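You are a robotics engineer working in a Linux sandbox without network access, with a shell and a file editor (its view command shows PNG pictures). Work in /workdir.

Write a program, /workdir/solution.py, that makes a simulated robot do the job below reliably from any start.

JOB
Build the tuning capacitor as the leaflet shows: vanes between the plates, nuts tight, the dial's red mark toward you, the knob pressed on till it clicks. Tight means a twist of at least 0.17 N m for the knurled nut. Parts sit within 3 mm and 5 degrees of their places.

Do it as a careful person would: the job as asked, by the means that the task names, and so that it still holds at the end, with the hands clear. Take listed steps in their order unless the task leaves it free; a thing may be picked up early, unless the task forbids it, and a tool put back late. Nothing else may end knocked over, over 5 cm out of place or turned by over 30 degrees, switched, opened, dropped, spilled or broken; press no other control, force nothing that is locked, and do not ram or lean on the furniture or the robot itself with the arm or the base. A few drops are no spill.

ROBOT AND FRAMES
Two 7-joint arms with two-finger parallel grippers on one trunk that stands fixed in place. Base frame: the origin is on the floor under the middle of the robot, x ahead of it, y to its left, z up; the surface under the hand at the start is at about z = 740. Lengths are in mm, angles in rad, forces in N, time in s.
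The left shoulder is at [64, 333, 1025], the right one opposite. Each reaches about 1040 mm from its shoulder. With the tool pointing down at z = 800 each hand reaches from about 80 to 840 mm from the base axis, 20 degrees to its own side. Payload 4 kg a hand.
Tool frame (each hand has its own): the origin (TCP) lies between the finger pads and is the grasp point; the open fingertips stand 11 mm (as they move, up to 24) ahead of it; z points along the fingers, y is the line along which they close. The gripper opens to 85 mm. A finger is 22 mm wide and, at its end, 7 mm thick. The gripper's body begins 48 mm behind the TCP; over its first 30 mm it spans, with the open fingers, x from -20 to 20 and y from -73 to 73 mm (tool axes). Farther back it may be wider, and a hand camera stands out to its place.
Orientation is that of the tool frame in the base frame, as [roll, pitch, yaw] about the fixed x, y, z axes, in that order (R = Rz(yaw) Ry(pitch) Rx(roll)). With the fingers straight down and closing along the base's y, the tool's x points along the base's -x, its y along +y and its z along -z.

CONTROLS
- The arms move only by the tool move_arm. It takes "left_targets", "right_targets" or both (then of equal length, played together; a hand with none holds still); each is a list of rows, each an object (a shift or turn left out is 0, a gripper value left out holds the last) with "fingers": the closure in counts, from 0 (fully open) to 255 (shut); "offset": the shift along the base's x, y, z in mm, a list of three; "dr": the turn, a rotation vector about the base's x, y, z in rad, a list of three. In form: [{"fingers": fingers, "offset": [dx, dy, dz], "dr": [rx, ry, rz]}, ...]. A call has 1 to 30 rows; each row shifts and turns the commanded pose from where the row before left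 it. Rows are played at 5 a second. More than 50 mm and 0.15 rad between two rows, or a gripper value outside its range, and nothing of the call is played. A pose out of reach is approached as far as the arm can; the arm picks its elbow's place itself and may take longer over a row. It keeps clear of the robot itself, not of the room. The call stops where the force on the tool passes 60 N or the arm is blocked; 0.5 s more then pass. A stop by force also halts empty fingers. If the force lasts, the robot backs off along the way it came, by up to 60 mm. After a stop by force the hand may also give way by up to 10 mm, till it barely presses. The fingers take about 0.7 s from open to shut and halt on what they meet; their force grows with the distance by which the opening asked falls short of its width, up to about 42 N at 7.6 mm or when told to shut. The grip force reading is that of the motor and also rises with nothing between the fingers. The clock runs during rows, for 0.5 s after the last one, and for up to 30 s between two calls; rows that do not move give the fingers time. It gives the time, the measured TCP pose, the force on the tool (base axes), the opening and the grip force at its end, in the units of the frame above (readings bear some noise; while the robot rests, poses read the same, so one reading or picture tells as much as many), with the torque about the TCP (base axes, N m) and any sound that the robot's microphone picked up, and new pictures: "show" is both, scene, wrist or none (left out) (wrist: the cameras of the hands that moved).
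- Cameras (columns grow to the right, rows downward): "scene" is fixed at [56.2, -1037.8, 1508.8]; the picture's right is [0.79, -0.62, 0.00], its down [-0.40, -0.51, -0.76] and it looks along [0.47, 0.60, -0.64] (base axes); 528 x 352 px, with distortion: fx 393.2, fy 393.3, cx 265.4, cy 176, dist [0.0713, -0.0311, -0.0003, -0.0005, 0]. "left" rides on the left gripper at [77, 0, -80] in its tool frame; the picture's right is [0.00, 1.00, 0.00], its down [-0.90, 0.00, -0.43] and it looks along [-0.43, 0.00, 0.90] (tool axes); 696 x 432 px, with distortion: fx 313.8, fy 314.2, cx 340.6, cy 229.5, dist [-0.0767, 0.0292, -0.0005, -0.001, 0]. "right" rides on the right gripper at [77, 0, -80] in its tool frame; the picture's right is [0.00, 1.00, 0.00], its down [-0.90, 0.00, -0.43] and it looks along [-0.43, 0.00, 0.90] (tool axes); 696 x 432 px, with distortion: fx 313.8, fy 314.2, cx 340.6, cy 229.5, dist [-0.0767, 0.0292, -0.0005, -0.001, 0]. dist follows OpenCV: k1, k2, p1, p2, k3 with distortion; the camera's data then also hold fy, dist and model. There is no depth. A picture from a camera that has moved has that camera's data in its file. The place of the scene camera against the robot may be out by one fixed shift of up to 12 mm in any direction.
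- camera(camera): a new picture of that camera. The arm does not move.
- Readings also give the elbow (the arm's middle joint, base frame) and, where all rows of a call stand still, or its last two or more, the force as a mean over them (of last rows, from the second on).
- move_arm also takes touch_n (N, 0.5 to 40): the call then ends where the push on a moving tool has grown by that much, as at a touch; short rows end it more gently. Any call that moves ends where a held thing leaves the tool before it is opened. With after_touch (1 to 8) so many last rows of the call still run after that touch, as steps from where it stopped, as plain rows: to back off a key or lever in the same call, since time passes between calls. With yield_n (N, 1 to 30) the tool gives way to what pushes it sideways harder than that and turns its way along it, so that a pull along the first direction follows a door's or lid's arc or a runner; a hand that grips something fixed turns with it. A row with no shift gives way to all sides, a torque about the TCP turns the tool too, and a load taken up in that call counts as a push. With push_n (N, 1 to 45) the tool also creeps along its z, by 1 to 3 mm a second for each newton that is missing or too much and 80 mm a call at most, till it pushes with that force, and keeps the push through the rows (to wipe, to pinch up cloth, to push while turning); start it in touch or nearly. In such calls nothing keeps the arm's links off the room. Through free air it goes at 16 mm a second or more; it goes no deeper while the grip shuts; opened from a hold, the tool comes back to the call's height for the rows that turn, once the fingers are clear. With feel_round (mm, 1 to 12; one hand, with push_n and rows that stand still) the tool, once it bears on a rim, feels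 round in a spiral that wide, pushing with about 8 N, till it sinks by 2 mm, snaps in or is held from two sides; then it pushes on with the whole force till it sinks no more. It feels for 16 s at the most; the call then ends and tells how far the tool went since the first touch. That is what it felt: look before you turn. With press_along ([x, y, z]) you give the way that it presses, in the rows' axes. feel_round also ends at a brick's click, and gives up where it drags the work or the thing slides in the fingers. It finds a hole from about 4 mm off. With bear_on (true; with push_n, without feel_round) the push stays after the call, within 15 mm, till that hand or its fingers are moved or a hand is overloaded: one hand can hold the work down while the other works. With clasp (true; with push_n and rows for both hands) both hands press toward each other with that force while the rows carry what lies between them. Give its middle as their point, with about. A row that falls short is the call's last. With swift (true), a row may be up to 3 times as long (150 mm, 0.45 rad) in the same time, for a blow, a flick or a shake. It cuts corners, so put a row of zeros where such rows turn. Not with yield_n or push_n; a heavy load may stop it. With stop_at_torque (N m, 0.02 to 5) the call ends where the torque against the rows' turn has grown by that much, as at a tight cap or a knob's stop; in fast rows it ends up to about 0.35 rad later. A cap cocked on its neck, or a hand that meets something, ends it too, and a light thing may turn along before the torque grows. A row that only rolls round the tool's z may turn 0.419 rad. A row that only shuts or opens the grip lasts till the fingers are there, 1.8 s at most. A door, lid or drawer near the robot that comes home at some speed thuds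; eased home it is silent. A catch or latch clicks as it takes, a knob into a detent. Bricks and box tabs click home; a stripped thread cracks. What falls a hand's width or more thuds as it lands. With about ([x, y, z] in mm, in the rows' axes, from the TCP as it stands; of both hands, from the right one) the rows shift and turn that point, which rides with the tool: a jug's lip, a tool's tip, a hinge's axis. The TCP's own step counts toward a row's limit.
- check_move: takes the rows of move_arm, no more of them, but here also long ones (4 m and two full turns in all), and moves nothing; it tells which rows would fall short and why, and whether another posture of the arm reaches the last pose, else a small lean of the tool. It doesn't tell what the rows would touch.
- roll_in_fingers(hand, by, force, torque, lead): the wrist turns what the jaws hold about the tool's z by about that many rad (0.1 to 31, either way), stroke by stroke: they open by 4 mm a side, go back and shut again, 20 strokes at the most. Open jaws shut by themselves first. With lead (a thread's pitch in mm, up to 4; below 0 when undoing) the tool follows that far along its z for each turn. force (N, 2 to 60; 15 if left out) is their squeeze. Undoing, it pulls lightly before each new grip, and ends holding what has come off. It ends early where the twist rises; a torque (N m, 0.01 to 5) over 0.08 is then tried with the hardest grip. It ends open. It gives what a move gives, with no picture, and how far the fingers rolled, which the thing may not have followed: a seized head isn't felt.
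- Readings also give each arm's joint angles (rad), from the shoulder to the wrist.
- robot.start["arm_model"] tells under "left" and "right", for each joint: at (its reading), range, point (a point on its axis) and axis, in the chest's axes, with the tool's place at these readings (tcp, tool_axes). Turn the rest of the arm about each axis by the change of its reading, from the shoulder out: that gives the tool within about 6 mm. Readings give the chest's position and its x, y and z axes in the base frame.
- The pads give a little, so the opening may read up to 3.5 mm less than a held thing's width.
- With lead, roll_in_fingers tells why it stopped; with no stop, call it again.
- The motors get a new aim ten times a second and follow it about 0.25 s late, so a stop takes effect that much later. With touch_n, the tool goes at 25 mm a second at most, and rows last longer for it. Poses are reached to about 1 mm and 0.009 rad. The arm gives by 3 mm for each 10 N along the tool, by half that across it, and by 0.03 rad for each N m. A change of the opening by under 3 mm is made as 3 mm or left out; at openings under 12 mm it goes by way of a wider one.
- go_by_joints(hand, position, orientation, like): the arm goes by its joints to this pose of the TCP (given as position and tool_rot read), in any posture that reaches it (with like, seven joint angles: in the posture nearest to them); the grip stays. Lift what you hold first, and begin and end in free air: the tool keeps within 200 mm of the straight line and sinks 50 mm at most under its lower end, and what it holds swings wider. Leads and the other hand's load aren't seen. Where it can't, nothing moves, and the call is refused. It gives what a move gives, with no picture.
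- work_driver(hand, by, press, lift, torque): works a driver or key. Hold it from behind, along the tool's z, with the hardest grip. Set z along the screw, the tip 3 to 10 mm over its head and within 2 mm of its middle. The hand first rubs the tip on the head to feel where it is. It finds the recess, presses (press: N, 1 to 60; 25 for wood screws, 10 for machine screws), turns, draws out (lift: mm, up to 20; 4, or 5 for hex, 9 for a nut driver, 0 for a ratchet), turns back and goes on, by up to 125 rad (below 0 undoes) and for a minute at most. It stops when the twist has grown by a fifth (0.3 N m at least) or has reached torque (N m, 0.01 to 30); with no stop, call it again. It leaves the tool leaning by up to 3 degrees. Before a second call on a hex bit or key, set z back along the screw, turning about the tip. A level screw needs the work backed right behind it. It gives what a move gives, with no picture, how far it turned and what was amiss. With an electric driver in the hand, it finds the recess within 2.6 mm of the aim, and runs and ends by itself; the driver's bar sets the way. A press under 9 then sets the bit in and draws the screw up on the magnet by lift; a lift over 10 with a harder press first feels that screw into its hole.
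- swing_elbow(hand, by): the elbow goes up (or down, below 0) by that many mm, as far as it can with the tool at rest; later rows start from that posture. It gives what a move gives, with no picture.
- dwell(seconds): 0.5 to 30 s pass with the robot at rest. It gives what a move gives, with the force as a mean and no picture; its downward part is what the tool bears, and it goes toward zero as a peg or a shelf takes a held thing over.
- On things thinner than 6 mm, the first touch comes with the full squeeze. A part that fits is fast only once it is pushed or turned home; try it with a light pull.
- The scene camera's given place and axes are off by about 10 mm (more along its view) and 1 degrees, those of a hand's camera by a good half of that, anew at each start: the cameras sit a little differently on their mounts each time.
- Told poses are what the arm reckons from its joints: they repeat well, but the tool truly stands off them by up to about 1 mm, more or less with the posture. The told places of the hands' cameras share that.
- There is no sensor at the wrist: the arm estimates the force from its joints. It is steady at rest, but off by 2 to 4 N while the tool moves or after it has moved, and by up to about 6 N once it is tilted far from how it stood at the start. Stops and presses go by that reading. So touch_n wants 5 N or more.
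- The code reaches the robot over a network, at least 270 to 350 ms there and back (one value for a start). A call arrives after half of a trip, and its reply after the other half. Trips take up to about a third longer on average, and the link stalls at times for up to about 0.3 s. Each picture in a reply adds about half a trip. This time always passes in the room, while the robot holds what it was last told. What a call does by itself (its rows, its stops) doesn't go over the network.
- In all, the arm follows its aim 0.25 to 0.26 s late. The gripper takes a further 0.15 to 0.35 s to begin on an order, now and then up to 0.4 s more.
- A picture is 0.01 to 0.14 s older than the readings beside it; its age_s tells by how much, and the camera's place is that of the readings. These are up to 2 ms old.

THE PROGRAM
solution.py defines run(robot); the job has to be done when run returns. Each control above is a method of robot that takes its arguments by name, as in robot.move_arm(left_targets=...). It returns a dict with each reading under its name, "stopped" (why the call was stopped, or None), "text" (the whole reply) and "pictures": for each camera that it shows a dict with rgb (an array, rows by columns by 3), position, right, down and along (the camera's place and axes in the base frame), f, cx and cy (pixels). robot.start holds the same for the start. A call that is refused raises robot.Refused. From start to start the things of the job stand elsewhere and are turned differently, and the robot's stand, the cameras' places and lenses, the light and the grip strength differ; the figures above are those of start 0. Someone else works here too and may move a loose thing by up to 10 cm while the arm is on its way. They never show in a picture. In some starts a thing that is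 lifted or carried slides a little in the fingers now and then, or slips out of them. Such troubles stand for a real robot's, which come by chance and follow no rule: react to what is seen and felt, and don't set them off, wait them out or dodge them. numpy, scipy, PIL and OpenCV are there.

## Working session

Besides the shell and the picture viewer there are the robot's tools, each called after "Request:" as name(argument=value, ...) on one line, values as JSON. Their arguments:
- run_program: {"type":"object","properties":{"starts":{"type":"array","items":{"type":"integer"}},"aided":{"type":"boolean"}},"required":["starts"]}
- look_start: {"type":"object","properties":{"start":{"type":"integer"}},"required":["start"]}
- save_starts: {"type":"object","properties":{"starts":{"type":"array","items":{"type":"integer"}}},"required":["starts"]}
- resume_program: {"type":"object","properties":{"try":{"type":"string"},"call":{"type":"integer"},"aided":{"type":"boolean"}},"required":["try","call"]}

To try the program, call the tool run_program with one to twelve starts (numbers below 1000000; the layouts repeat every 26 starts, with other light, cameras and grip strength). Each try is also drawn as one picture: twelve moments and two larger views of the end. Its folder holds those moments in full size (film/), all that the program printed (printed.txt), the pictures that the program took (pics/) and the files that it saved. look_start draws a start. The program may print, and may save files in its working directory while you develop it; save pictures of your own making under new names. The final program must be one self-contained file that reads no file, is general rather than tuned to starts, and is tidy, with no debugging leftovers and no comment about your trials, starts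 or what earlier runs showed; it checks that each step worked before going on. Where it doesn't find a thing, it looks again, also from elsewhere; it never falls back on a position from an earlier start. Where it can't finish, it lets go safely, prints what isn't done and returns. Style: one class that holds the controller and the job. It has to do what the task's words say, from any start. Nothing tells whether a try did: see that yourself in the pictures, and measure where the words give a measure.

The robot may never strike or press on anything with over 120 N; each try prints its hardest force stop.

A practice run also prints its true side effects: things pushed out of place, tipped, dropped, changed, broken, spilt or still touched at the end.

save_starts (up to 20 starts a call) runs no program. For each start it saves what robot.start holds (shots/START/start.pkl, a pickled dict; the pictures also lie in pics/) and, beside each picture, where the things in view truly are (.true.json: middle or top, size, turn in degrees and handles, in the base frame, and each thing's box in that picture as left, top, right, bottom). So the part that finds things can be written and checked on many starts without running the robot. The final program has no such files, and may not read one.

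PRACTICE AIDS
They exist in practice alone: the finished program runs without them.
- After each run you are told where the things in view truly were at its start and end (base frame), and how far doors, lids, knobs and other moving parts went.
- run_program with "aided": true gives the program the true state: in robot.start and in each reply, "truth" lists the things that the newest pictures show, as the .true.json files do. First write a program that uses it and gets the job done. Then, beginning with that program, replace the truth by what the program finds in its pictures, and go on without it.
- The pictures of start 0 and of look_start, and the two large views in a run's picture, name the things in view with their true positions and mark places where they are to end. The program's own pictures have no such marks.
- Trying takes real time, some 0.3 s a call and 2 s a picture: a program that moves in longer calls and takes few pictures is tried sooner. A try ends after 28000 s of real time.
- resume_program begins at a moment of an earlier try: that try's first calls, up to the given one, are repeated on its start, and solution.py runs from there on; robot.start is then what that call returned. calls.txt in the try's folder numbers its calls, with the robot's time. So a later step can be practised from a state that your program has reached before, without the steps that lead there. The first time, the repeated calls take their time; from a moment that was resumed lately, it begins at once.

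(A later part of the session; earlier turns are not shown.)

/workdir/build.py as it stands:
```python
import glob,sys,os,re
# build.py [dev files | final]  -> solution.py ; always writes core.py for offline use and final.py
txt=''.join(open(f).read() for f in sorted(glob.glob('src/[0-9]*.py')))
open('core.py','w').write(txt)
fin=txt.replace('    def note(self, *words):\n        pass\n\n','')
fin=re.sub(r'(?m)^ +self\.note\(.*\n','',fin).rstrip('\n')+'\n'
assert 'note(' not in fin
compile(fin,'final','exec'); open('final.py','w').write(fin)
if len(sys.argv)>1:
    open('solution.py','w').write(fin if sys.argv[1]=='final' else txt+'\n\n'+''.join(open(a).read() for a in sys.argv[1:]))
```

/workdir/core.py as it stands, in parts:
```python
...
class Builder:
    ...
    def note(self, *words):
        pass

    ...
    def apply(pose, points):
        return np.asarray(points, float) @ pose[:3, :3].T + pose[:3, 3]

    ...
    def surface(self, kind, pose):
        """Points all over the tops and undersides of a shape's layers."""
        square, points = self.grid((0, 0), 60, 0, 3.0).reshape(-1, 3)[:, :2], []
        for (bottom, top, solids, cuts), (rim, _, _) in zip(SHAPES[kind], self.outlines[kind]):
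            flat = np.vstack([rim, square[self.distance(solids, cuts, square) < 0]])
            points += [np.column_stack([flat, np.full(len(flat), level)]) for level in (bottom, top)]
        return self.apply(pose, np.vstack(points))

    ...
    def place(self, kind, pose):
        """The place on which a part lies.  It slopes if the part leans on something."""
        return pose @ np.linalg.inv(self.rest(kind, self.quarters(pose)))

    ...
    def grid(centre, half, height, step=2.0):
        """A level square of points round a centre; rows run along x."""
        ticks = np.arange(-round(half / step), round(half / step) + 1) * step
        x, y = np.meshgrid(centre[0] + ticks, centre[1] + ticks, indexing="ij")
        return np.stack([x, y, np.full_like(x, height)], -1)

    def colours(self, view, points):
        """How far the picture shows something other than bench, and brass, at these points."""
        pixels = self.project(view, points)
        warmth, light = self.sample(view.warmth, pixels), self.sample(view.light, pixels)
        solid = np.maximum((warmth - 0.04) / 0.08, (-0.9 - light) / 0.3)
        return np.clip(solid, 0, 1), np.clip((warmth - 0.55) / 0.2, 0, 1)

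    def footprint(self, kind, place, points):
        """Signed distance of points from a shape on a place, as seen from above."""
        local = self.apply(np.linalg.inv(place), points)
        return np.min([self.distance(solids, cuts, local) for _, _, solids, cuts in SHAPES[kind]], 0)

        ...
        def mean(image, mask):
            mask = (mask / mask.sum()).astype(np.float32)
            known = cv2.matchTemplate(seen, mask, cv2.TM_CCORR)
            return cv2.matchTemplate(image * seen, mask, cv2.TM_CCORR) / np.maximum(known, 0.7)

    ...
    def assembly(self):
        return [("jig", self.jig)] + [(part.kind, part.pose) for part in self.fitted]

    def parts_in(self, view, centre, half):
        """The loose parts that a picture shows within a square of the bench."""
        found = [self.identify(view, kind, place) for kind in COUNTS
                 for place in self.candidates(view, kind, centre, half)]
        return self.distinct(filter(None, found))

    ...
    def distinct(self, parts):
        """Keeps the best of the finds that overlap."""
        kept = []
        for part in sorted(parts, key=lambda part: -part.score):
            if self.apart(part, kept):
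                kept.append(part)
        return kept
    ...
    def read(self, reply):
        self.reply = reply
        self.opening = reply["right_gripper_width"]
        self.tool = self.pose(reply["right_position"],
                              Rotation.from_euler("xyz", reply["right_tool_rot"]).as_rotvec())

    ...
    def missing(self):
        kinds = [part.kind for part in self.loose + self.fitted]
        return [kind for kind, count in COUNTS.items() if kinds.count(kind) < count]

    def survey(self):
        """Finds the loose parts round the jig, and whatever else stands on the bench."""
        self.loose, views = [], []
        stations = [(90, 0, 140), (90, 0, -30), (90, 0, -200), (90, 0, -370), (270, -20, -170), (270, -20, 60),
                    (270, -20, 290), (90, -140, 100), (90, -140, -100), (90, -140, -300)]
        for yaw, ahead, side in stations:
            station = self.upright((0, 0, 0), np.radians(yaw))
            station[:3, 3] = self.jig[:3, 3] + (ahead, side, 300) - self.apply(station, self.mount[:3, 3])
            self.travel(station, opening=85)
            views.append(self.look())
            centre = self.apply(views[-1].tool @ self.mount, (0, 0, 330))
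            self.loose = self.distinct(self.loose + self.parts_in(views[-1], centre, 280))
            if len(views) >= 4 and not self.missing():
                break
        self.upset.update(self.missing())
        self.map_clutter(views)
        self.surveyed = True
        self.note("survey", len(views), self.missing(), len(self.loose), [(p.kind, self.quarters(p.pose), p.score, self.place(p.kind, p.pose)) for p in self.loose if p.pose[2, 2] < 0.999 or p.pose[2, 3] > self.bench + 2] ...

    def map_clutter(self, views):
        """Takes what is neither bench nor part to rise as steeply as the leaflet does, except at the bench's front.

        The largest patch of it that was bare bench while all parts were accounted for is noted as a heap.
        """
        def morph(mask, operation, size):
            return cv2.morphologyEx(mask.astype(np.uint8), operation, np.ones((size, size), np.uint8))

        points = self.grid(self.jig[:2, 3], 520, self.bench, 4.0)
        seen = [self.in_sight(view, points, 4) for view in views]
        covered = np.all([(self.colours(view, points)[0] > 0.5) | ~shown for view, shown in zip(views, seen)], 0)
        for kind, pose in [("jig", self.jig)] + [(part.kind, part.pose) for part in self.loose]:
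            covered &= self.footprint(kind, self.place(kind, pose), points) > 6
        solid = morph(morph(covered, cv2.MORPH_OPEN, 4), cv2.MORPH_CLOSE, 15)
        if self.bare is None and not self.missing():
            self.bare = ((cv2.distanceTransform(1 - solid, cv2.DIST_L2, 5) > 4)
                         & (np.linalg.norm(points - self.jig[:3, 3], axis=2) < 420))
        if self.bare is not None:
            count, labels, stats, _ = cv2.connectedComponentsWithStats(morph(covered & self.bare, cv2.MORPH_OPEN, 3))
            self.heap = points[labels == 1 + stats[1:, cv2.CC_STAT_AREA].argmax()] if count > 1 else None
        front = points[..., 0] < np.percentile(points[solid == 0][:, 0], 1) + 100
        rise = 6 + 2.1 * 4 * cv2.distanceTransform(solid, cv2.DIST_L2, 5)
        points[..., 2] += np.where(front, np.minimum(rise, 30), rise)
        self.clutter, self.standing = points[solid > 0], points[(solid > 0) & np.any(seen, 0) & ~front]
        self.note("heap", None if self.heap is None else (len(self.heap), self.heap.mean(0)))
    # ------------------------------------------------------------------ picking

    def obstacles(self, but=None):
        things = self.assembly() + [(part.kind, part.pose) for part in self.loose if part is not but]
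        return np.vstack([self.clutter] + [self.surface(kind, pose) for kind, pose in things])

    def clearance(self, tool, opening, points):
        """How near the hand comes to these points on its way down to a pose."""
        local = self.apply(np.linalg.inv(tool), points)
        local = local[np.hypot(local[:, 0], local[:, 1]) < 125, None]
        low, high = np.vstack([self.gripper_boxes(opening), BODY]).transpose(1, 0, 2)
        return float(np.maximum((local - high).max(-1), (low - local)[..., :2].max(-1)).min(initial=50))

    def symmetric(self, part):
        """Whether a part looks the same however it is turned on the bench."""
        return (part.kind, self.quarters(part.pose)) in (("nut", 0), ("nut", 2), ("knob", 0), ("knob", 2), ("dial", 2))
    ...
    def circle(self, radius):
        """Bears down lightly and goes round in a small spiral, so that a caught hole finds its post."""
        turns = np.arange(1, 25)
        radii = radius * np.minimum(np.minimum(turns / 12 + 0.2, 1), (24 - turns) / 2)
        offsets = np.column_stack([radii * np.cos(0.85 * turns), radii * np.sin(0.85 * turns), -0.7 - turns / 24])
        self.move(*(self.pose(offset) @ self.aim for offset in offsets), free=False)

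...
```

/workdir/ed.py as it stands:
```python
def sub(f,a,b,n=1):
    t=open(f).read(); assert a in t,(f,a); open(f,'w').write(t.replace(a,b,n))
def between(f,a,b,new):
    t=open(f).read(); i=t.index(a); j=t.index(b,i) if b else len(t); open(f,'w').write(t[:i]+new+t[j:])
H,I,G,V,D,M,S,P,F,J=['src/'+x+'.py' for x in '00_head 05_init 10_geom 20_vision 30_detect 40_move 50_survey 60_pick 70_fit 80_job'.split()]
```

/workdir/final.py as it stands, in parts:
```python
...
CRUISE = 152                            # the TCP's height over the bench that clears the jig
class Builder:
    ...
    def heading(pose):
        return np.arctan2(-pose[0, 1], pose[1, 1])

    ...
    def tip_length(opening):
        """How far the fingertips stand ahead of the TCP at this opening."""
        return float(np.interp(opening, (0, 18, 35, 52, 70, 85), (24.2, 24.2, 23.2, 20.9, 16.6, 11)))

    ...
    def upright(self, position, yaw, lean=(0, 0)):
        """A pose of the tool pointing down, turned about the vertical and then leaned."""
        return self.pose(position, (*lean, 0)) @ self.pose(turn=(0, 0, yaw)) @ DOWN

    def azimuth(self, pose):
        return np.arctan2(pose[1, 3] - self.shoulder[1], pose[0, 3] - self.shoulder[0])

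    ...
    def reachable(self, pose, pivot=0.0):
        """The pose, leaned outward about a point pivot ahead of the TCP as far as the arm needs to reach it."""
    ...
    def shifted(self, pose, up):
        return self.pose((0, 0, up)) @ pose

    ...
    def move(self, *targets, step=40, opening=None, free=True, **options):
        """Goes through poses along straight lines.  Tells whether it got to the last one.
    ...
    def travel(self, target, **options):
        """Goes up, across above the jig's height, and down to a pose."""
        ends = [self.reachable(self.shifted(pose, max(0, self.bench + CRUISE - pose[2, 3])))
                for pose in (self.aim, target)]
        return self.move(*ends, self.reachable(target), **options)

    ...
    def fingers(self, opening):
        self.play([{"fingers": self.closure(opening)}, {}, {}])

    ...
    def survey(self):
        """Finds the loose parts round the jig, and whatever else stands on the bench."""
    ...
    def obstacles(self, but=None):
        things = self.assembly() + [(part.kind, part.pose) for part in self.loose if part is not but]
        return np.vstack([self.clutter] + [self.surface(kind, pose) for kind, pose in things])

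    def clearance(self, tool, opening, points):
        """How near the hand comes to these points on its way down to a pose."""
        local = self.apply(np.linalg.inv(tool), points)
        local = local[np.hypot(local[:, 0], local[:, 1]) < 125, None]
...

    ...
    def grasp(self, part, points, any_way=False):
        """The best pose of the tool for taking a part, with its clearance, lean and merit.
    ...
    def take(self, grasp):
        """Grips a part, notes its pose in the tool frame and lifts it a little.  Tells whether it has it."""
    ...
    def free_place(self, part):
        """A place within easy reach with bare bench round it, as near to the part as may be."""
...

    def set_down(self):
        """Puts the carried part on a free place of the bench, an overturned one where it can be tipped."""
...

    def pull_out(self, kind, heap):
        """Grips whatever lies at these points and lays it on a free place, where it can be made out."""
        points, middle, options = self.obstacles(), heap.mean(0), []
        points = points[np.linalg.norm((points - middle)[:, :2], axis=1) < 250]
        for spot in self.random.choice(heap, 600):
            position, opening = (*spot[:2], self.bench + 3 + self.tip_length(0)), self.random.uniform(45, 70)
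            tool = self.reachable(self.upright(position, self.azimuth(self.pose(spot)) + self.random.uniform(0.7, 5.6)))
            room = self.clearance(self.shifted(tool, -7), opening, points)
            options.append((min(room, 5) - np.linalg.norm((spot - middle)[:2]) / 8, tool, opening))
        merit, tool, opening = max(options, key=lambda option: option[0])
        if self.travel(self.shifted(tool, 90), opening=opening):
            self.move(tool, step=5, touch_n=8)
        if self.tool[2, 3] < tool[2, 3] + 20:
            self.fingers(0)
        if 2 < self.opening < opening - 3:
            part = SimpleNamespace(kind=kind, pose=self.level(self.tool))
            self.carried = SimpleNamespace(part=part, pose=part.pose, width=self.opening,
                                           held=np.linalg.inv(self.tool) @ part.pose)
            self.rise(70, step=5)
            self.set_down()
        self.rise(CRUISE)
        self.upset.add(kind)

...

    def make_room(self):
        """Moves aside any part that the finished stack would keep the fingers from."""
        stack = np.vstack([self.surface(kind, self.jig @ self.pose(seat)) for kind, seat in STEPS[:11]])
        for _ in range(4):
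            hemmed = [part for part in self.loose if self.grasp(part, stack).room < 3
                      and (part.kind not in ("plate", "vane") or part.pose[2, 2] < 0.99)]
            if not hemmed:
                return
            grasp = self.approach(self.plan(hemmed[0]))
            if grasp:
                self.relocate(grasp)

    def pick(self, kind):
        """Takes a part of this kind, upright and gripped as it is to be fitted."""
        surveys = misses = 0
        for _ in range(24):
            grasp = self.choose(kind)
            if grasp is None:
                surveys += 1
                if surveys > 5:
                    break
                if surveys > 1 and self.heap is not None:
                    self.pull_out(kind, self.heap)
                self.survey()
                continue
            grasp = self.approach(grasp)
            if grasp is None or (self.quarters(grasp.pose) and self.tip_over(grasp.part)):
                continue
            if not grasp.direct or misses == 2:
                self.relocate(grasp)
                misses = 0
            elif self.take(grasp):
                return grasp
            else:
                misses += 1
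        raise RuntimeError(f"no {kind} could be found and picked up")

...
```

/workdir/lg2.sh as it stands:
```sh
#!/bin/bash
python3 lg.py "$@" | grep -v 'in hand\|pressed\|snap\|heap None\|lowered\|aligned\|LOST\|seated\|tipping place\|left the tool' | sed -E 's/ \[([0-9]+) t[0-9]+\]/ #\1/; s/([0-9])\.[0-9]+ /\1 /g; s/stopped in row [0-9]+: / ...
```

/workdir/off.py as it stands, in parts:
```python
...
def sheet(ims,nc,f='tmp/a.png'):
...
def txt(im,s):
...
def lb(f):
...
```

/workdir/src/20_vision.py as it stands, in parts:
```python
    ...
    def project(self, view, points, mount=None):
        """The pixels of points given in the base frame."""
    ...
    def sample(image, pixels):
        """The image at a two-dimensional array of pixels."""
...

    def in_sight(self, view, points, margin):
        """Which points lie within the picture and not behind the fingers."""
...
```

Request:
run_program(starts=[46,47,48,49,50,51])

```text
start 46: the program ran to its end; ended at 1621 s after 546 calls; force stops 0; side effects: none; picture: runs/033_start46/film.png
truly, at the start (base frame, mm): stator plate middle [477.0, -353.0, 745.0], turned -72.0 degrees; rotor vane middle [451.0, -492.0, 745.0], turned -86.0 degrees; stator plate middle [518.0, -238.0, 745.0], turned -91.0 degrees; rotor vane middle [469.0, -617.0, 745.0], turned -66.0 degrees; stator plate middle [578.0, -341.0, 745.0], turned -83.0 degrees; rotor vane middle [565.0, -577.0, 745.0], turned 141.0 degrees; stator plate middle [579.0, -190.0, 745.0], turned -82.0 degrees; rotor vane middle [539.0, -669.0, 745.0], turned -83.0 degrees; stator plate middle [673.0, -336.0, 745.0], turned -111.0 degrees; rotor vane middle [643.0, -578.0, 745.0], turned -92.0 degrees; stator plate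 middle [765.0, -251.0, 745.0], turned -120.0 degrees; ceramic bridge middle [380.0, -332.0, 746.0], turned 132.0 degrees; tuning dial middle [641.0, -650.0, 745.0], turned 6.0 degrees; knurled nut middle [422.0, -740.0, 748.0], turned 127.0 degrees; knurled nut middle [469.0, -735.0, 748.0], turned 84.0 degrees; tuning knob middle [568.0, -759.0, 749.0], turned 5.0 degrees
truly, at the end (base frame, mm): stator plate middle [593.0, -470.0, 769.0], turned -90.0 degrees; rotor vane middle [584.0, -470.0, 790.0], turned -89.0 degrees; stator plate middle [593.0, -470.0, 787.0], turned -90.0 degrees; rotor vane middle [584.0, -470.0, 799.0], turned -90.0 degrees; stator plate middle [593.0, -470.0, 760.0], turned -90.0 degrees; rotor vane middle [584.0, -470.0, 772.0], turned -91.0 degrees; stator plate middle [593.0, -470.0, 796.0], turned -90.0 degrees; rotor vane middle [584.0, -470.0, 808.0], turned -90.0 degrees; stator plate middle [593.0, -470.0, 778.0], turned -90.0 degrees; rotor vane middle [584.0, -470.0, 781.0], turned -90.0 degrees; stator plate middle [593.0, -470.0, 805.0], turned -90.0 degrees; ceramic bridge middle [585.0, -470.0, 815.0], turned -90.0 degrees; tuning dial middle [641.0, -650.0, 745.0], turned 6.0 degrees; knurled nut middle [653.0, -630.0, 750.0], turned -48.0 degrees; tuning knob middle [568.0, -759.0, 749.0], turned 5.0 degrees; white resistor plug middle [509.0, 12.0, 765.0], turned -90.0 degrees
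FAILED step 13 call 546 RuntimeError('no nut could be found and picked up')

start 47: the program ran to its end; ended at 1809 s after 629 calls; force stops 0; side effects: none; picture: runs/033_start47/film.png
truly, at the start (base frame, mm): stator plate middle [493.0, -362.0, 745.0], turned -75.0 degrees; rotor vane middle [506.0, -584.0, 745.0], turned -90.0 degrees; stator plate middle [484.0, -243.0, 745.0], turned -77.0 degrees; rotor vane middle [539.0, -689.0, 745.0], turned -88.0 degrees; stator plate middle [587.0, -350.0, 745.0], turned -92.0 degrees; rotor vane middle [594.0, -603.0, 745.0], turned -11.0 degrees; stator plate middle [552.0, -192.0, 745.0], turned -94.0 degrees; rotor vane middle [592.0, -670.0, 745.0], turned -93.0 degrees; stator plate middle [685.0, -407.0, 745.0], turned -97.0 degrees; rotor vane middle [676.0, -523.0, 745.0], turned -63.0 degrees; stator plate middle [759.0, -220.0, 745.0], turned 76.0 degrees; ceramic bridge middle [492.0, -486.0, 746.0], turned 108.0 degrees; tuning dial middle [685.0, -677.0, 745.0], turned -10.0 degrees; knurled nut middle [464.0, -643.0, 748.0], turned 72.0 degrees; knurled nut middle [517.0, -785.0, 748.0], turned 98.0 degrees; tuning knob middle [667.0, -739.0, 749.0], turned -178.0 degrees
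truly, at the end (base frame, mm): stator plate middle [593.0, -470.0, 778.0], turned -89.0 degrees; rotor vane middle [583.0, -470.0, 781.0], turned -90.0 degrees; stator plate middle [593.0, -470.0, 787.0], turned -90.0 degrees; rotor vane middle [584.0, -470.0, 808.0], turned -91.0 degrees; stator plate middle [593.0, -470.0, 760.0], turned -90.0 degrees; rotor vane middle [584.0, -470.0, 790.0], turned -91.0 degrees; stator plate middle [593.0, -470.0, 796.0], turned -90.0 degrees; rotor vane middle [583.0, -470.0, 799.0], turned -90.0 degrees; stator plate middle [593.0, -470.0, 769.0], turned -90.0 degrees; rotor vane middle [584.0, -470.0, 772.0], turned -91.0 degrees; stator plate middle [593.0, -470.0, 805.0], turned -90.0 degrees; ceramic bridge middle [584.0, -470.0, 815.0], turned -90.0 degrees; tuning dial middle [575.0, -470.0, 825.0], turned -90.0 degrees; knurled nut middle [593.0, -433.0, 829.0], turned -149.0 degrees; knurled nut middle [593.0, -507.0, 829.0], turned -161.0 degrees; tuning knob middle [575.0, -470.0, 840.0], turned 33.0 degrees
DONE 629

start 48: the program ran to its end; ended at 1542 s after 545 calls; force stops 0; side effects: none; picture: runs/033_start48/film.png
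truly, at the start (base frame, mm): stator plate middle [438.0, -382.0, 745.0], turned -91.0 degrees; rotor vane middle [404.0, -599.0, 745.0], turned -85.0 degrees; stator plate middle [457.0, -263.0, 745.0], turned -68.0 degrees; rotor vane middle [398.0, -675.0, 745.0], turned -91.0 degrees; stator plate middle [520.0, -401.0, 745.0], turned -95.0 degrees; rotor vane middle [505.0, -633.0, 745.0], turned -85.0 degrees; stator plate middle [539.0, -274.0, 745.0], turned -79.0 degrees; rotor vane middle [518.0, -746.0, 745.0], turned -81.0 degrees; stator plate middle [597.0, -401.0, 745.0], turned -98.0 degrees; rotor vane middle [639.0, -554.0, 745.0], turned -120.0 degrees; stator plate middle [620.0, -246.0, 745.0], turned 93.0 degrees; ceramic bridge middle [398.0, -493.0, 746.0], turned -155.0 degrees; tuning dial middle [595.0, -703.0, 745.0], turned -24.0 degrees; knurled nut middle [400.0, -784.0, 748.0], turned 120.0 degrees; knurled nut middle [652.0, -791.0, 748.0], turned 114.0 degrees; tuning knob middle [682.0, -674.0, 749.0], turned 109.0 degrees
truly, at the end (base frame, mm): stator plate middle [543.0, -520.0, 778.0], turned -89.0 degrees; rotor vane middle [534.0, -520.0, 790.0], turned -90.0 degrees; stator plate middle [543.0, -520.0, 796.0], turned -90.0 degrees; rotor vane middle [534.0, -520.0, 799.0], turned -90.0 degrees; stator plate middle [543.0, -520.0, 760.0], turned -90.0 degrees; rotor vane middle [533.0, -520.0, 781.0], turned -90.0 degrees; stator plate middle [543.0, -520.0, 787.0], turned -90.0 degrees; rotor vane middle [534.0, -521.0, 808.0], turned -93.0 degrees; stator plate middle [543.0, -520.0, 769.0], turned -90.0 degrees; rotor vane middle [533.0, -520.0, 772.0], turned -90.0 degrees; stator plate middle [543.0, -520.0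, 805.0], turned -90.0 degrees; ceramic bridge middle [534.0, -520.0, 815.0], turned -90.0 degrees; tuning dial middle [525.0, -520.0, 825.0], turned -89.0 degrees; knurled nut middle [543.0, -557.0, 829.0], turned -130.0 degrees; knurled nut middle [543.0, -483.0, 829.0], turned 52.0 degrees; tuning knob middle [525.0, -520.0, 840.0], turned -41.0 degrees
DONE 545

start 49: the program ran to its end; ended at 1287 s after 421 calls; force stops 0; side effects: none; picture: runs/033_start49/film.png
truly, at the start (base frame, mm): stator plate middle [502.0, -358.0, 745.0], turned -114.0 degrees; rotor vane middle [534.0, -597.0, 745.0], turned -90.0 degrees; stator plate middle [453.0, -225.0, 745.0], turned -103.0 degrees; rotor vane middle [442.0, -614.0, 745.0], turned -123.0 degrees; stator plate middle [574.0, -346.0, 745.0], turned -90.0 degrees; rotor vane middle [591.0, -597.0, 745.0], turned -87.0 degrees; stator plate middle [536.0, -200.0, 745.0], turned -76.0 degrees; rotor vane middle [547.0, -678.0, 745.0], turned -85.0 degrees; stator plate middle [660.0, -344.0, 745.0], turned 81.0 degrees; rotor vane middle [680.0, -487.0, 745.0], turned -70.0 degrees; stator plate middle [644.0, -208.0, 745.0], turned 72.0 degrees; ceramic bridge middle [459.0, -462.0, 746.0], turned -156.0 degrees; tuning dial middle [660.0, -572.0, 745.0], turned -113.0 degrees; knurled nut middle [605.0, -797.0, 748.0], turned 62.0 degrees; knurled nut middle [470.0, -709.0, 748.0], turned 96.0 degrees; tuning knob middle [766.0, -687.0, 749.0], turned 112.0 degrees
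truly, at the end (base frame, mm): stator plate middle [593.0, -470.0, 770.0], turned -90.0 degrees; rotor vane middle [584.0, -470.0, 781.0], turned -90.0 degrees; stator plate middle [453.0, -225.0, 745.0], turned -103.0 degrees; rotor vane middle [584.0, -470.0, 790.0], turned -90.0 degrees; stator plate middle [593.0, -470.0, 761.0], turned -90.0 degrees; rotor vane middle [584.0, -470.0, 772.0], turned -91.0 degrees; stator plate middle [593.0, -470.0, 797.0], turned -90.0 degrees; rotor vane middle [584.0, -470.0, 799.0], turned -90.0 degrees; stator plate middle [593.0, -470.0, 779.0], turned -90.0 degrees; rotor vane middle [489.0, -704.0, 757.0], turned -42.0 degrees; stator plate middle [593.0, -470.0, 788.0], turned -90.0 degrees; ceramic bridge middle [459.0, -462.0, 746.0], turned -156.0 degrees; tuning dial middle [661.0, -572.0, 744.0], turned -112.0 degrees; knurled nut middle [605.0, -797.0, 748.0], turned 62.0 degrees; knurled nut middle [458.0, -698.0, 752.0], turned 11.0 degrees; tuning knob middle [766.0, -687.0, 749.0], turned 112.0 degrees
FAILED step 9 call 421 RuntimeError('no vane could be found and picked up')

start 50: the program ran to its end; ended at 1010 s after 391 calls; force stops 0; side effects: none; picture: runs/033_start50/film.png
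truly, at the start (base frame, mm): stator plate middle [504.0, -344.0, 745.0], turned -113.0 degrees; rotor vane middle [509.0, -572.0, 745.0], turned -89.0 degrees; stator plate middle [464.0, -195.0, 745.0], turned -86.0 degrees; rotor vane middle [398.0, -628.0, 745.0], turned -72.0 degrees; stator plate middle [591.0, -338.0, 745.0], turned -91.0 degrees; rotor vane middle [580.0, -583.0, 745.0], turned 151.0 degrees; stator plate middle [550.0, -209.0, 745.0], turned -59.0 degrees; rotor vane middle [502.0, -682.0, 745.0], turned -121.0 degrees; stator plate middle [673.0, -371.0, 745.0], turned 177.0 degrees; rotor vane middle [678.0, -528.0, 745.0], turned -95.0 degrees; stator plate middle [687.0, -283.0, 745.0], turned -106.0 degrees; ceramic bridge middle [420.0, -486.0, 746.0], turned -76.0 degrees; tuning dial middle [640.0, -670.0, 745.0], turned -19.0 degrees; knurled nut middle [529.0, -780.0, 748.0], turned 123.0 degrees; knurled nut middle [460.0, -768.0, 748.0], turned 99.0 degrees; tuning knob middle [582.0, -721.0, 749.0], turned 3.0 degrees
truly, at the end (base frame, mm): stator plate middle [593.0, -470.0, 770.0], turned -90.0 degrees; rotor vane middle [584.0, -470.0, 790.0], turned -90.0 degrees; stator plate middle [464.0, -195.0, 745.0], turned -86.0 degrees; rotor vane middle [584.0, -470.0, 799.0], turned -90.0 degrees; stator plate middle [593.0, -470.0, 779.0], turned -90.0 degrees; rotor vane middle [584.0, -470.0, 772.0], turned -90.0 degrees; stator plate middle [593.0, -470.0, 797.0], turned -90.0 degrees; rotor vane middle [552.0, -483.0, 754.0], turned 143.0 degrees; stator plate middle [593.0, -470.0, 761.0], turned -90.0 degrees; rotor vane middle [584.0, -469.0, 781.0], turned -86.0 degrees; stator plate middle [593.0, -469.0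, 788.0], turned -90.0 degrees; ceramic bridge middle [420.0, -486.0, 746.0], turned -76.0 degrees; tuning dial middle [640.0, -670.0, 745.0], turned -19.0 degrees; knurled nut middle [529.0, -780.0, 748.0], turned 123.0 degrees; knurled nut middle [460.0, -768.0, 748.0], turned 99.0 degrees; tuning knob middle [582.0, -721.0, 749.0], turned 3.0 degrees
FAILED step 9 call 391 RuntimeError('no vane could be found and picked up')

start 51: the program ran to its end; ended at 1715 s after 588 calls; force stops 0; side effects: none; picture: runs/033_start51/film.png
truly, at the start (base frame, mm): stator plate middle [520.0, -346.0, 745.0], turned -84.0 degrees; rotor vane middle [525.0, -580.0, 745.0], turned 61.0 degrees; stator plate middle [546.0, -218.0, 745.0], turned -69.0 degrees; rotor vane middle [469.0, -659.0, 745.0], turned -117.0 degrees; stator plate middle [630.0, -356.0, 745.0], turned -79.0 degrees; rotor vane middle [733.0, -503.0, 745.0], turned -117.0 degrees; stator plate middle [636.0, -228.0, 745.0], turned -99.0 degrees; rotor vane middle [620.0, -620.0, 745.0], turned -68.0 degrees; stator plate middle [721.0, -404.0, 745.0], turned -90.0 degrees; rotor vane middle [727.0, -600.0, 745.0], turned -82.0 degrees; stator plate middle [748.0, -205.0, 745.0], turned 57.0 degrees; ceramic bridge middle [455.0, -466.0, 746.0], turned -99.0 degrees; tuning dial middle [738.0, -690.0, 745.0], turned -14.0 degrees; knurled nut middle [472.0, -739.0, 748.0], turned 97.0 degrees; knurled nut middle [551.0, -773.0, 748.0], turned 75.0 degrees; tuning knob middle [675.0, -743.0, 749.0], turned 122.0 degrees
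truly, at the end (base frame, mm): stator plate middle [643.0, -470.0, 778.0], turned -89.0 degrees; stator plate middle [643.0, -470.0, 796.0], turned -90.0 degrees; stator plate middle [643.0, -470.0, 760.0], turned -91.0 degrees; rotor vane middle [634.0, -470.0, 772.0], turned -90.0 degrees; stator plate middle [643.0, -470.0, 787.0], turned -90.0 degrees; rotor vane middle [634.0, -470.0, 790.0], turned -90.0 degrees; stator plate middle [643.0, -470.0, 769.0], turned -90.0 degrees; rotor vane middle [634.0, -471.0, 799.0], turned -93.0 degrees; stator plate middle [643.0, -470.0, 805.0], turned -90.0 degrees; ceramic bridge middle [635.0, -470.0, 815.0], turned -90.0 degrees; tuning dial middle [625.0, -470.0, 825.0], turned -90.0 degrees; knurled nut middle [643.0, -507.0, 829.0], turned -159.0 degrees; knurled nut middle [643.0, -433.0, 829.0], turned -127.0 degrees; tuning knob middle [625.0, -470.0, 840.0], turned -29.0 degrees; tuning capacitor leaflet middle [883.0, -494.0, 873.0], turned -91.0 degrees; white resistor plug middle [559.0, 12.0, 765.0], turned -90.0 degrees
DONE 588
```

```bash
cd /workdir && for s in 46 49 50; do W=165 ./lg2.sh 033_start$s | grep -v 'TOUCH' | head -60; done
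```

```text
===== 033_start46
 0 plate #34 DROP plate part [642 -586.4]
 0 plate #35    >  (heard: thud) F (-0 1 1.8) w 85 at [639 -561 152]
 0 plate #55 survey 10 (vane) 15 ()
 5 vane #174 DROP above
 6 plate #193 survey 4 () 10 ()
 8 plate #243 DROP plate part [526 -662.9]
 8 plate #244    >  (heard: thud) F (-0 1 -0.3) w 85 at [522 -637 151.3]
 8 plate #264 survey 10 (vane) 7 ()
 9 vane #293 survey 4 () 7 ()
 9 vane #308 DROP threaded
 10 plate #327 survey 4 () 6 ()
 11 bridge #365 DROP threaded
 12 nut #384 heap (24 [600 -401 739.8])
 12 nut #384 survey 4 () 4 ()
 13 nut #425 DROP nut part [656 -632.6]
 13 nut #426    >  (heard: thud) F (-0 0 0.4) w 85 at [655 -632 151.6]
 13 nut #446 survey 10 (nut) 2 ()
 13 nut #466 survey 10 (nut) 2 ()
 13 nut #486 survey 10 (nut) 2 ()
 13 nut #506 survey 10 (nut) 2 ()
 13 nut #526 survey 10 (nut) 2 ()
 13 nut #546 survey 10 (nut) 2 ()
 13 nut #546 FAILED Traceback (most recent call last):
 13 nut RuntimeError: no nut could be found and picked up
 13 nut 
===== 033_start49
 1 vane #55 DROP vane part [527 -684.6]
 1 vane #56    >  (heard: thud) F (-0 -2 -1.4) w 85 at [528 -684 151.6]
 1 vane #76 heap (21 [479 -704 739.4])
 1 vane #76 survey 10 (vane nut) 13 ()
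 3 vane #133 DROP threaded
 4 plate #164 heap (12 [471 -704 739.4])
 4 plate #164 survey 10 (vane nut) 10 ()
 5 vane #193 DROP vane part [655 -571.9]
 5 vane #194    >  (heard: thud) F (0 -1 -0.9) w 84 at [654 -571 151.9]
 5 vane #214 heap (12 [471 -704 739.4])
 5 vane #214 survey 10 (vane nut dial) 8 ((vane 0 1 [637 -569 743 2 -19 -19.3]))
 5 vane #223 set down vane [635 -610 739 0 0 -19.5] [-0 -0 -1 -0 0 -0]
 9 vane #329 heap (12 [471 -704 739.4])
 9 vane #329 survey 10 (vane nut) 5 ()
 9 vane #331 pull out [471 -704 739.4] 4 47 [1 -3 -29 0 0 -0.1] 47.6
 9 vane #352 heap (9 [471 -702 739.4])
 9 vane #352 survey 10 (vane nut) 5 ()
 9 vane #355 pull out [471 -702 739.4] 5 55 [0 -0 0 -0 0 -0.1] 23.5
 9 vane #358 set down vane [475 -710 739 0 0 22.3] [1 0 -25 -0 -0 -0]
 9 vane #381 survey 10 (vane) 6 ((nut 1 1 [461 -693 739 0 0 102.2]))
 9 vane #401 survey 10 (vane) 6 ((nut 1 1 [461 -693 739 0 0 101.1]))
 9 vane #421 survey 10 (vane) 6 ((nut 1 1 [461 -693 739 0 0 101.1]))
 9 vane #421 FAILED Traceback (most recent call last):
 9 vane RuntimeError: no vane could be found and picked up
 9 vane 
===== 033_start50
 0 plate #28 approach plate [591 -338 739 0 0 -0.9] None None 18 0 16
 0 plate #43 DROP threaded
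 1 vane #66 survey 4 () 15 ()
 2 plate #103 survey 4 () 14 ()
 3 vane #138 DROP above
 4 plate #157 survey 4 () 12 ()
 7 vane #228 DROP vane jig [545 -547.3]
 7 vane #229    >  (heard: thud) F (0 -1 1.4) w 85 at [545 -547 151.9]
 7 vane #249 survey 10 (vane) 8 ()
 9 vane #311 survey 10 (vane) 6 ()
 9 vane #331 survey 10 (vane) 6 ()
 9 vane #351 survey 10 (vane) 6 ()
 9 vane #371 survey 10 (vane) 6 ()
 9 vane #391 survey 10 (vane) 6 ()
 9 vane #391 FAILED Traceback (most recent call last):
 9 vane RuntimeError: no vane could be found and picked up
 9 vane 
```

```bash
cd /workdir && cat t26.py; cat > t30.py <<'EOF'
from off import *
import sys
def crop(f,at,sc=4,size=(100,75)):
    b,v=lb('runs/'+f+'.pkl'); p=b.project(v,np.array([[at[0],at[1],b.bench+8.]]))[0]
    if not b.in_sight(v,np.array([[at[0],at[1],b.bench+8.]]),0)[0]: return None
    o=np.round(p-np.array(size)/2); M=np.array([[sc,0,-o[0]*sc],[0,sc,-o[1]*sc]])
    return txt(cv2.warpAffine(((v.rgb/255)**.8*255).astype(np.uint8),M,(size[0]*sc,size[1]*sc),flags=cv2.INTER_CUBIC)[::-1,::-1],f[4:])
ims=[]
for a in sys.argv[1:]:
    d,lo,hi,x,y=a.split(',')
    fs=[f[5:-4] for f in sorted(glob.glob('runs/'+d+'/v*.pkl')) if int(lo)<=int(f[-7:-4])<=int(hi)]
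    c=[i for i in (crop(f,(float(x),float(y))) for f in fs) if i is not None]
    c=[c[int(i)] for i in np.linspace(0,len(c)-1,3)]; ims+=c
sheet(ims,3)
EOF
python3 t30.py 033_start46,428,446,653,-630 033_start49,311,329,471,-704 033_start49,361,381,475,-704 033_start50,231,249,552,-483
```

```text
from off import *
import sys
ims=[txt(full(lb('runs/'+a+'.pkl')[1])[:300,148:548],a) for a in sys.argv[1:]]
sheet(ims,3)
```

View /workdir/tmp/a.png

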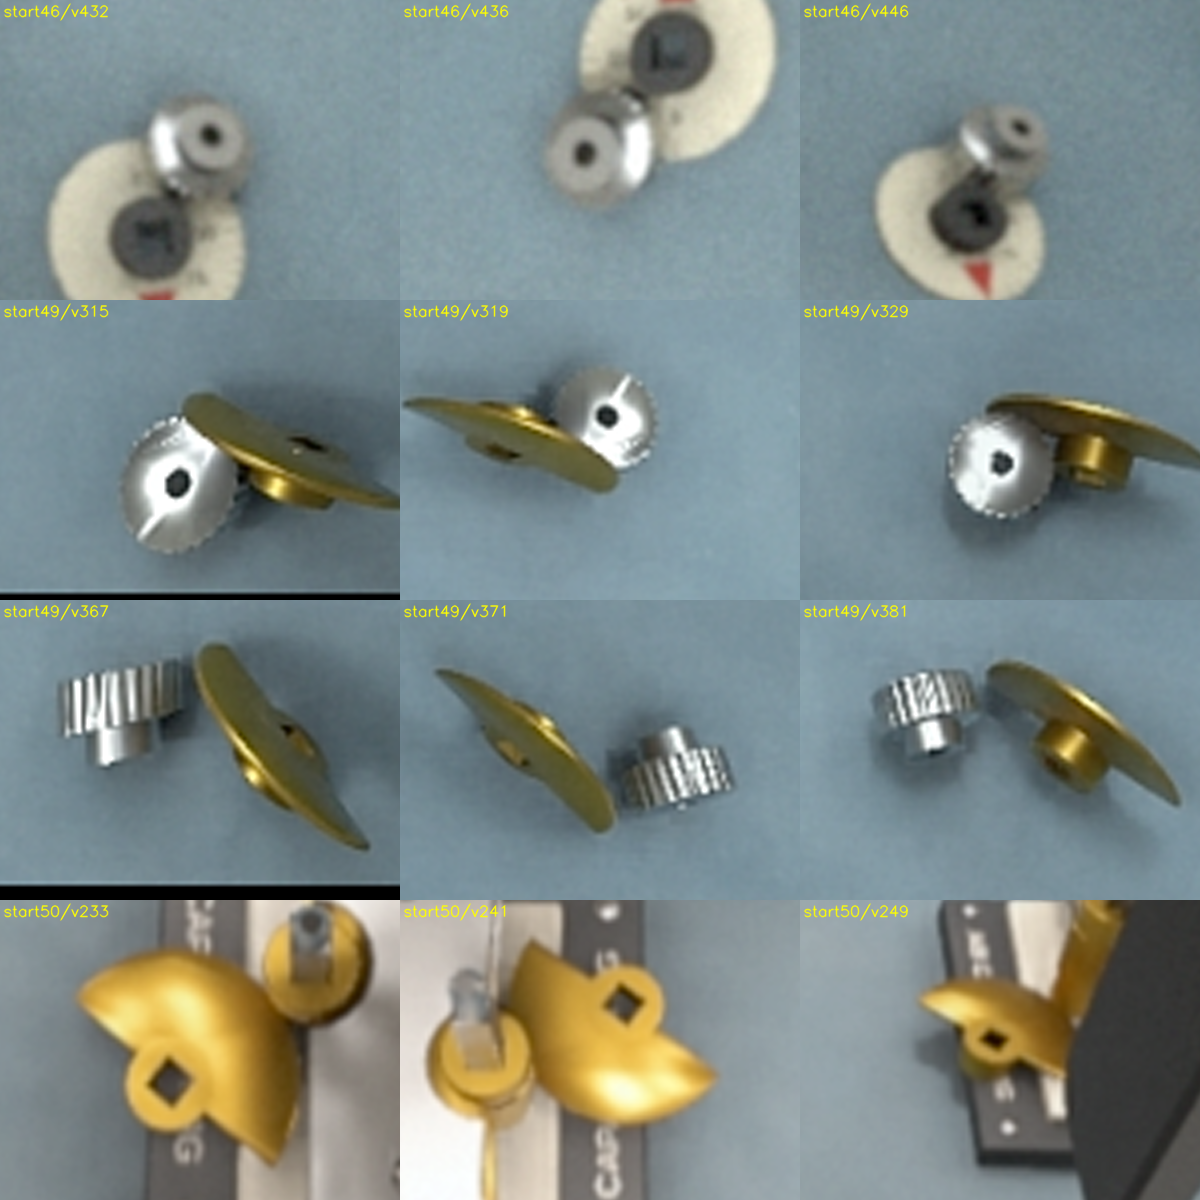

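```bash
cd /workdir && rm -rf src_v4 && cp -r src src_v4 && cat > tmp/e8.py <<'EOF'
from ed import *
between(S,'    def map_clutter(self, views):',None,'''    def map_clutter(self, views):
        """Takes what is neither bench nor part to rise as steeply as the leaflet does, except at the bench's front."""
        def morph(mask, operation, size):
            return cv2.morphologyEx(mask.astype(np.uint8), operation, np.ones((size, size), np.uint8))

        points = self.grid(self.jig[:2, 3], 520, self.bench, 4.0)
        seen = [self.in_sight(view, points, 4) for view in views]
        covered = np.all([(self.colours(view, points)[0] > 0.5) | ~shown for view, shown in zip(views, seen)], 0)
        for kind, pose in [("jig", self.jig)] + [(part.kind, part.pose) for part in self.loose]:
            covered &= self.footprint(kind, self.place(kind, pose), points) > 6
        solid = morph(morph(covered, cv2.MORPH_OPEN, 4), cv2.MORPH_CLOSE, 15)
        if self.bare is None and not self.missing():
            bare = points[cv2.distanceTransform(1 - solid, cv2.DIST_L2, 5) > 5]
            self.bare = bare[np.linalg.norm(bare - self.jig[:3, 3], axis=1) < 400]
        front = points[..., 0] < np.percentile(points[solid == 0][:, 0], 1) + 100
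        rise = 6 + 2.1 * 4 * cv2.distanceTransform(solid, cv2.DIST_L2, 5)
        points[..., 2] += np.where(front, np.minimum(rise, 30), rise)
        self.clutter, self.standing = points[solid > 0], points[(solid > 0) & np.any(seen, 0) & ~front]

    def covered_by(self, view, clouds, points):
        """Which points show within the outline of any of these clouds of points."""
        mask = np.zeros(view.warmth.shape, np.float32)
        for cloud in clouds:
            cv2.fillConvexPoly(mask, cv2.convexHull(self.project(view, cloud).astype(np.int32)), 1)
        return self.sample(cv2.dilate(mask, np.ones((7, 7))), self.project(view, points)) > 0.5

    def find_heap(self, views):
        """The points of the largest thing that no known part explains where the bench was bare, or None."""
        stack = np.vstack([self.surface(kind, pose) for kind, pose in self.assembly()])
        low = stack[:, 2] < self.bench + 17
        clouds = [stack[~low]] + [self.surface(part.kind, part.pose) for part in self.loose]
        points, votes = self.bare[None] + np.arange(2, 31, 4)[:, None, None] * (0, 0, 1), 0
        for view in views:
            solid, brass = self.colours(view, points)
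            strange = np.where(self.covered_by(view, [stack[low]], points), brass, solid) > 0.5
            strange &= ~self.covered_by(view, clouds, points)
            votes = votes + self.in_sight(view, points, 4) * (strange - 3 * (solid < 0.3))
        points = points[votes >= 4]
        if len(points) < 8:
            return None
        middle = points[cKDTree(points).query_ball_point(points, 20, return_length=True).argmax()]
        return points[np.linalg.norm(points - middle, axis=1) < 50]
''')
sub(S,'''        self.map_clutter(views)
        self.surveyed = True
''','''        self.map_clutter(views)
        self.heap = self.find_heap(views) if self.missing() and self.bare is not None else None
        self.note("heap", None if self.heap is None else (len(self.heap), self.heap.mean(0)))
        self.surveyed = True
''')
EOF
PYTHONPATH=. python3 tmp/e8.py; python3 build.py
cat > t31.py <<'EOF'
from t25 import *
import re
def views_of(d,k,n):
    fs=[f for f in sorted(glob.glob('runs/'+d+'/v*.pkl')) if int(f[-7:-4])<=k][-n:]
    return [lb(f)[1] for f in fs],lb(fs[-1])[0]
def bare(d):
    m=re.search(r'\[(\d+) t\d+\] survey (\d+) \(\)',open('runs/'+d+'/log.txt').read()); vs,b=views_of(d,int(m[1]),int(m[2]))
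    b.loose=b.distinct(b.loose+b.parts_in(vs[-1],b.apply(vs[-1].tool@b.mount,(0,0,330)),280)); b.bare=None; b.map_clutter(vs); return b.bare
if __name__=='__main__':
  ims=[]; B={}
  for d,k in [('033_start46',446),('033_start46',55),('033_start46',264),('033_start49',329),('033_start49',381),('033_start49',214),('033_start50',249),('025_start38',222),('025_start40',249)]:
    if d not in B: B[d]=bare(d)
    vs,b=views_of(d,k,10); b.bare=B[d]; t0=time.time(); h=b.find_heap(vs)
    print(d,k,b.missing(),len(b.bare),None if h is None else (len(h),h.mean(0).round(),np.ptp(h,axis=0)),round(time.time()-t0,1))
    if h is None: continue
    v=min(vs,key=lambda v:np.linalg.norm(b.project(v,h.mean(0)[None])[0]-(340,150))); p=b.project(v,h); o=np.round(p.mean(0)-(50,37)); M=np.array([[4,0,-o[0]*4],[0,4,-o[1]*4]])
    im=cv2.warpAffine(((v.rgb/255)**.8*255).astype(np.uint8),M,(400,300),flags=cv2.INTER_CUBIC)
    for q in p@M[:,:2].T+M[:,2]: cv2.circle(im,(int(q[0]),int(q[1])),1,(255,0,255),-1)
    ims.append(txt(im[::-1,::-1],d[4:]+' %d'%k))
  sheet(ims,3)
EOF
python3 t31.py
```

```text
033_start46 446 ['nut'] 23135 (46, array([ 655., -626.,  753.]), array([16., 16., 20.])) 2.2
033_start46 55 ['vane'] 23135 (19, array([ 255., -398.,  770.]), array([ 0., 76.,  0.])) 2.1
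033_start46 264 ['vane'] 23135 (12, array([ 555., -670.,  743.]), array([ 0., 24.,  4.])) 2.2
033_start49 329 ['vane', 'nut'] 23100 (369, array([ 482., -706.,  755.]), array([56., 24., 28.])) 2.2
033_start49 381 ['vane'] 23100 (187, array([ 492., -703.,  756.]), array([32., 32., 28.])) 2.2
033_start49 214 ['vane', 'nut', 'dial'] 23100 (375, array([ 482., -706.,  755.]), array([56., 24., 28.])) 2.2
033_start50 249 ['vane'] 22417 (503, array([ 550., -481.,  755.]), array([40., 44., 28.])) 2.1
025_start38 222 ['knob'] 23665 (126, array([ 677., -646.,  753.]), array([52., 24., 28.])) 2.3
025_start40 249 ['dial'] 22590 (31, array([ 753., -653.,  768.]), array([ 8., 64.,  8.])) 2.4
```

View /workdir/tmp/a.png

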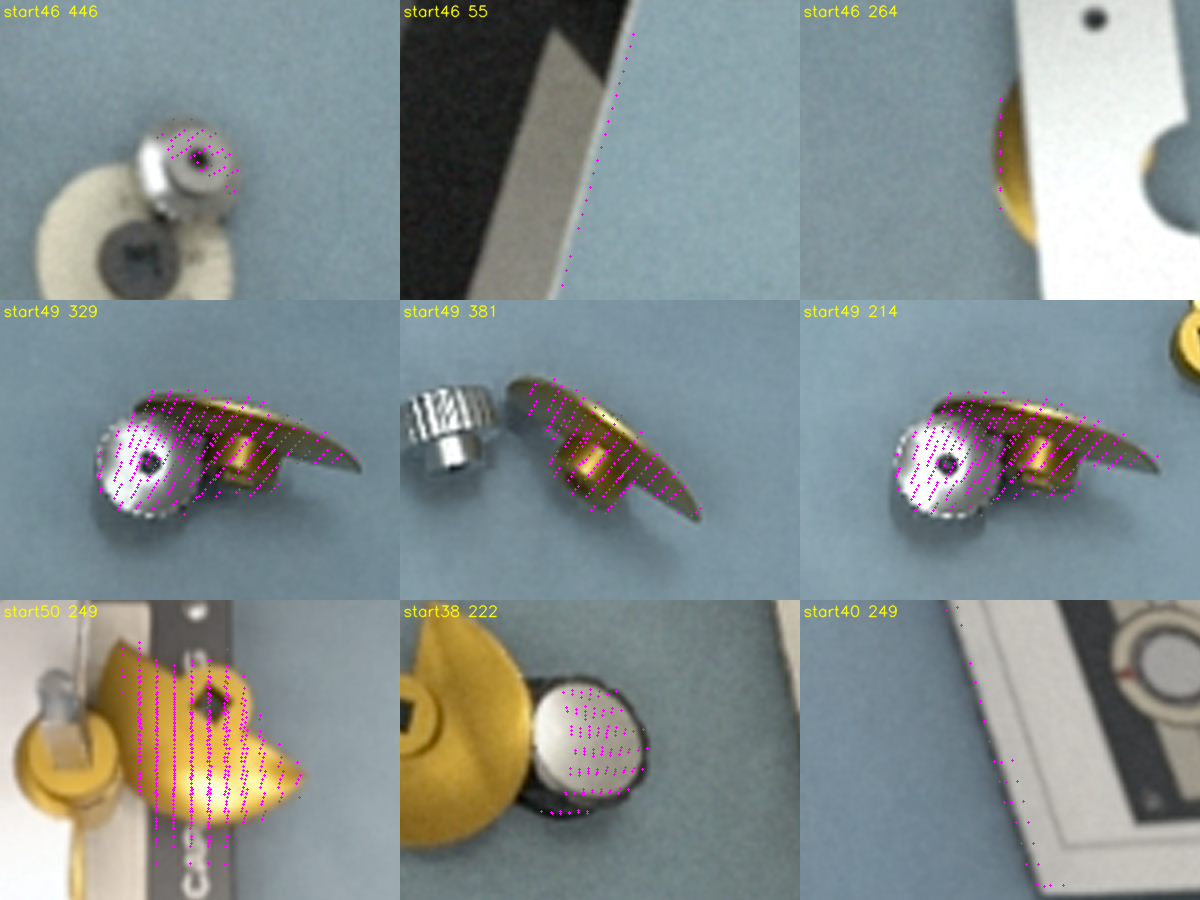

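```bash
cd /workdir && cat > tmp/e9.py <<'EOF'
from ed import *
sub(S,'cv2.DIST_L2, 5) > 5]','cv2.DIST_L2, 5) > 9]')
between(P,'    def pull_out(self, kind, heap):','    def make_room(self):','''    def straddle(self, heap, points):
        """A pose and an opening with which the fingers come down on either side of a heap, clear of these points."""
        middle, options = heap.mean(0), []
        points = points[np.linalg.norm((points - middle)[:, :2], axis=1) < 200]
        for spot in self.random.choice(heap, 600):
            tip, opening = self.random.uniform(3, max(3, spot[2] - self.bench - 3)), self.random.uniform(45, 75)
            tool = self.reachable(self.upright((*spot[:2], self.bench + tip + self.tip_length(0)),
                                               self.azimuth(self.pose(spot)) + self.random.uniform(0.7, 5.6)))
            room = min(self.clearance(tool, opening, np.vstack([points, heap])), self.clearance(tool, 30, points) + 2)
            options.append((min(room, 4) - np.linalg.norm((spot - middle)[:2]) / 8 - tip / 6, tool, opening))
        return max(options, key=lambda option: option[0])[1:]

    def pull_out(self, kind, heap, but=None):
        """Grips whatever lies at these points and lets it topple onto a free place, where it can be made out."""
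        self.clutter = self.clutter[cKDTree(heap[:, :2]).query(self.clutter[:, :2])[0] > 10]
        tool, opening = self.straddle(heap, self.obstacles(but))
        if self.travel(self.shifted(tool, 90), opening=opening):
            self.move(tool, step=5, touch_n=8)
        self.note("pull out", heap.mean(0), tool, opening, np.linalg.inv(tool) @ self.tool)
        if self.tool[2, 3] < tool[2, 3] + 15:
            self.fingers(0)
            self.note("pull width", self.opening)
            out = (self.aim - self.jig)[:3, 3] * (1, 1, 0)
            if np.linalg.norm(out) < 90:
                clear = self.shifted(self.aim, 3)
                self.move(clear, self.pose(25 * out / np.linalg.norm(out)) @ clear, step=3, touch_n=10)
            self.rise(90, step=6)
            spot = self.free_place(SimpleNamespace(pose=self.aim))[:2, 3]
            over = self.upright((*spot, tool[2, 3] + 15), self.heading(self.aim))
            self.travel(self.shifted(over, 30))
            self.move(over @ self.pose(turn=(0.45, 0, 0)), step=8, touch_n=8)
            self.fingers(self.opening + 25)
        self.rise(CRUISE)
        self.upset.add(kind)
        self.survey()

    def relocate(self, grasp):
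        """Brings a part to a better place, by pulling it out if it cannot be gripped as planned."""
        if self.take(grasp):
            self.set_down()
        else:
            self.pull_out(grasp.part.kind, self.surface(grasp.part.kind, grasp.part.pose), grasp.part)

''')
sub(P,'''                if surveys > 5:
                    break
                if surveys > 1 and self.heap is not None:
                    self.pull_out(kind, self.heap)
                self.survey()
                continue
''','''                if surveys > 6:
                    break
                if surveys > 1 and self.heap is not None:
                    self.pull_out(kind, self.heap)
                else:
                    self.survey()
                continue
''')
EOF
PYTHONPATH=. python3 tmp/e9.py; python3 build.py; python3 t31.py; for s in 46 49 50; do ls runs/033_start$s/state* | sed 's/.*state//; s/.pkl//' | sort -n | tr '\n' ' '; echo; done; awk 'length>120{print FILENAME":"FNR": "length": "$0}' final.py
```

```text
033_start46 446 ['nut'] 21382 (46, array([ 655., -626.,  753.]), array([16., 16., 20.])) 2.0
033_start46 55 ['vane'] 21382 None 2.0
033_start46 264 ['vane'] 21382 (12, array([ 555., -670.,  743.]), array([ 0., 24.,  4.])) 2.0
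033_start49 329 ['vane', 'nut'] 21232 (369, array([ 482., -706.,  755.]), array([56., 24., 28.])) 1.9
033_start49 381 ['vane'] 21232 (187, array([ 492., -703.,  756.]), array([32., 32., 28.])) 2.0
033_start49 214 ['vane', 'nut', 'dial'] 21232 (375, array([ 482., -706.,  755.]), array([56., 24., 28.])) 1.9
033_start50 249 ['vane'] 20543 (503, array([ 550., -481.,  755.]), array([40., 44., 28.])) 1.7
025_start38 222 ['knob'] 21829 (125, array([ 676., -646.,  753.]), array([24., 24., 24.])) 1.8
025_start40 249 ['dial'] 20775 None 1.7
18 76 97 118 139 160 185 214 235 285 319 348 376 417 546 
18 47 97 118 144 185 246 267 288 309 421 
18 58 87 124 149 178 199 220 270 291 391 
```

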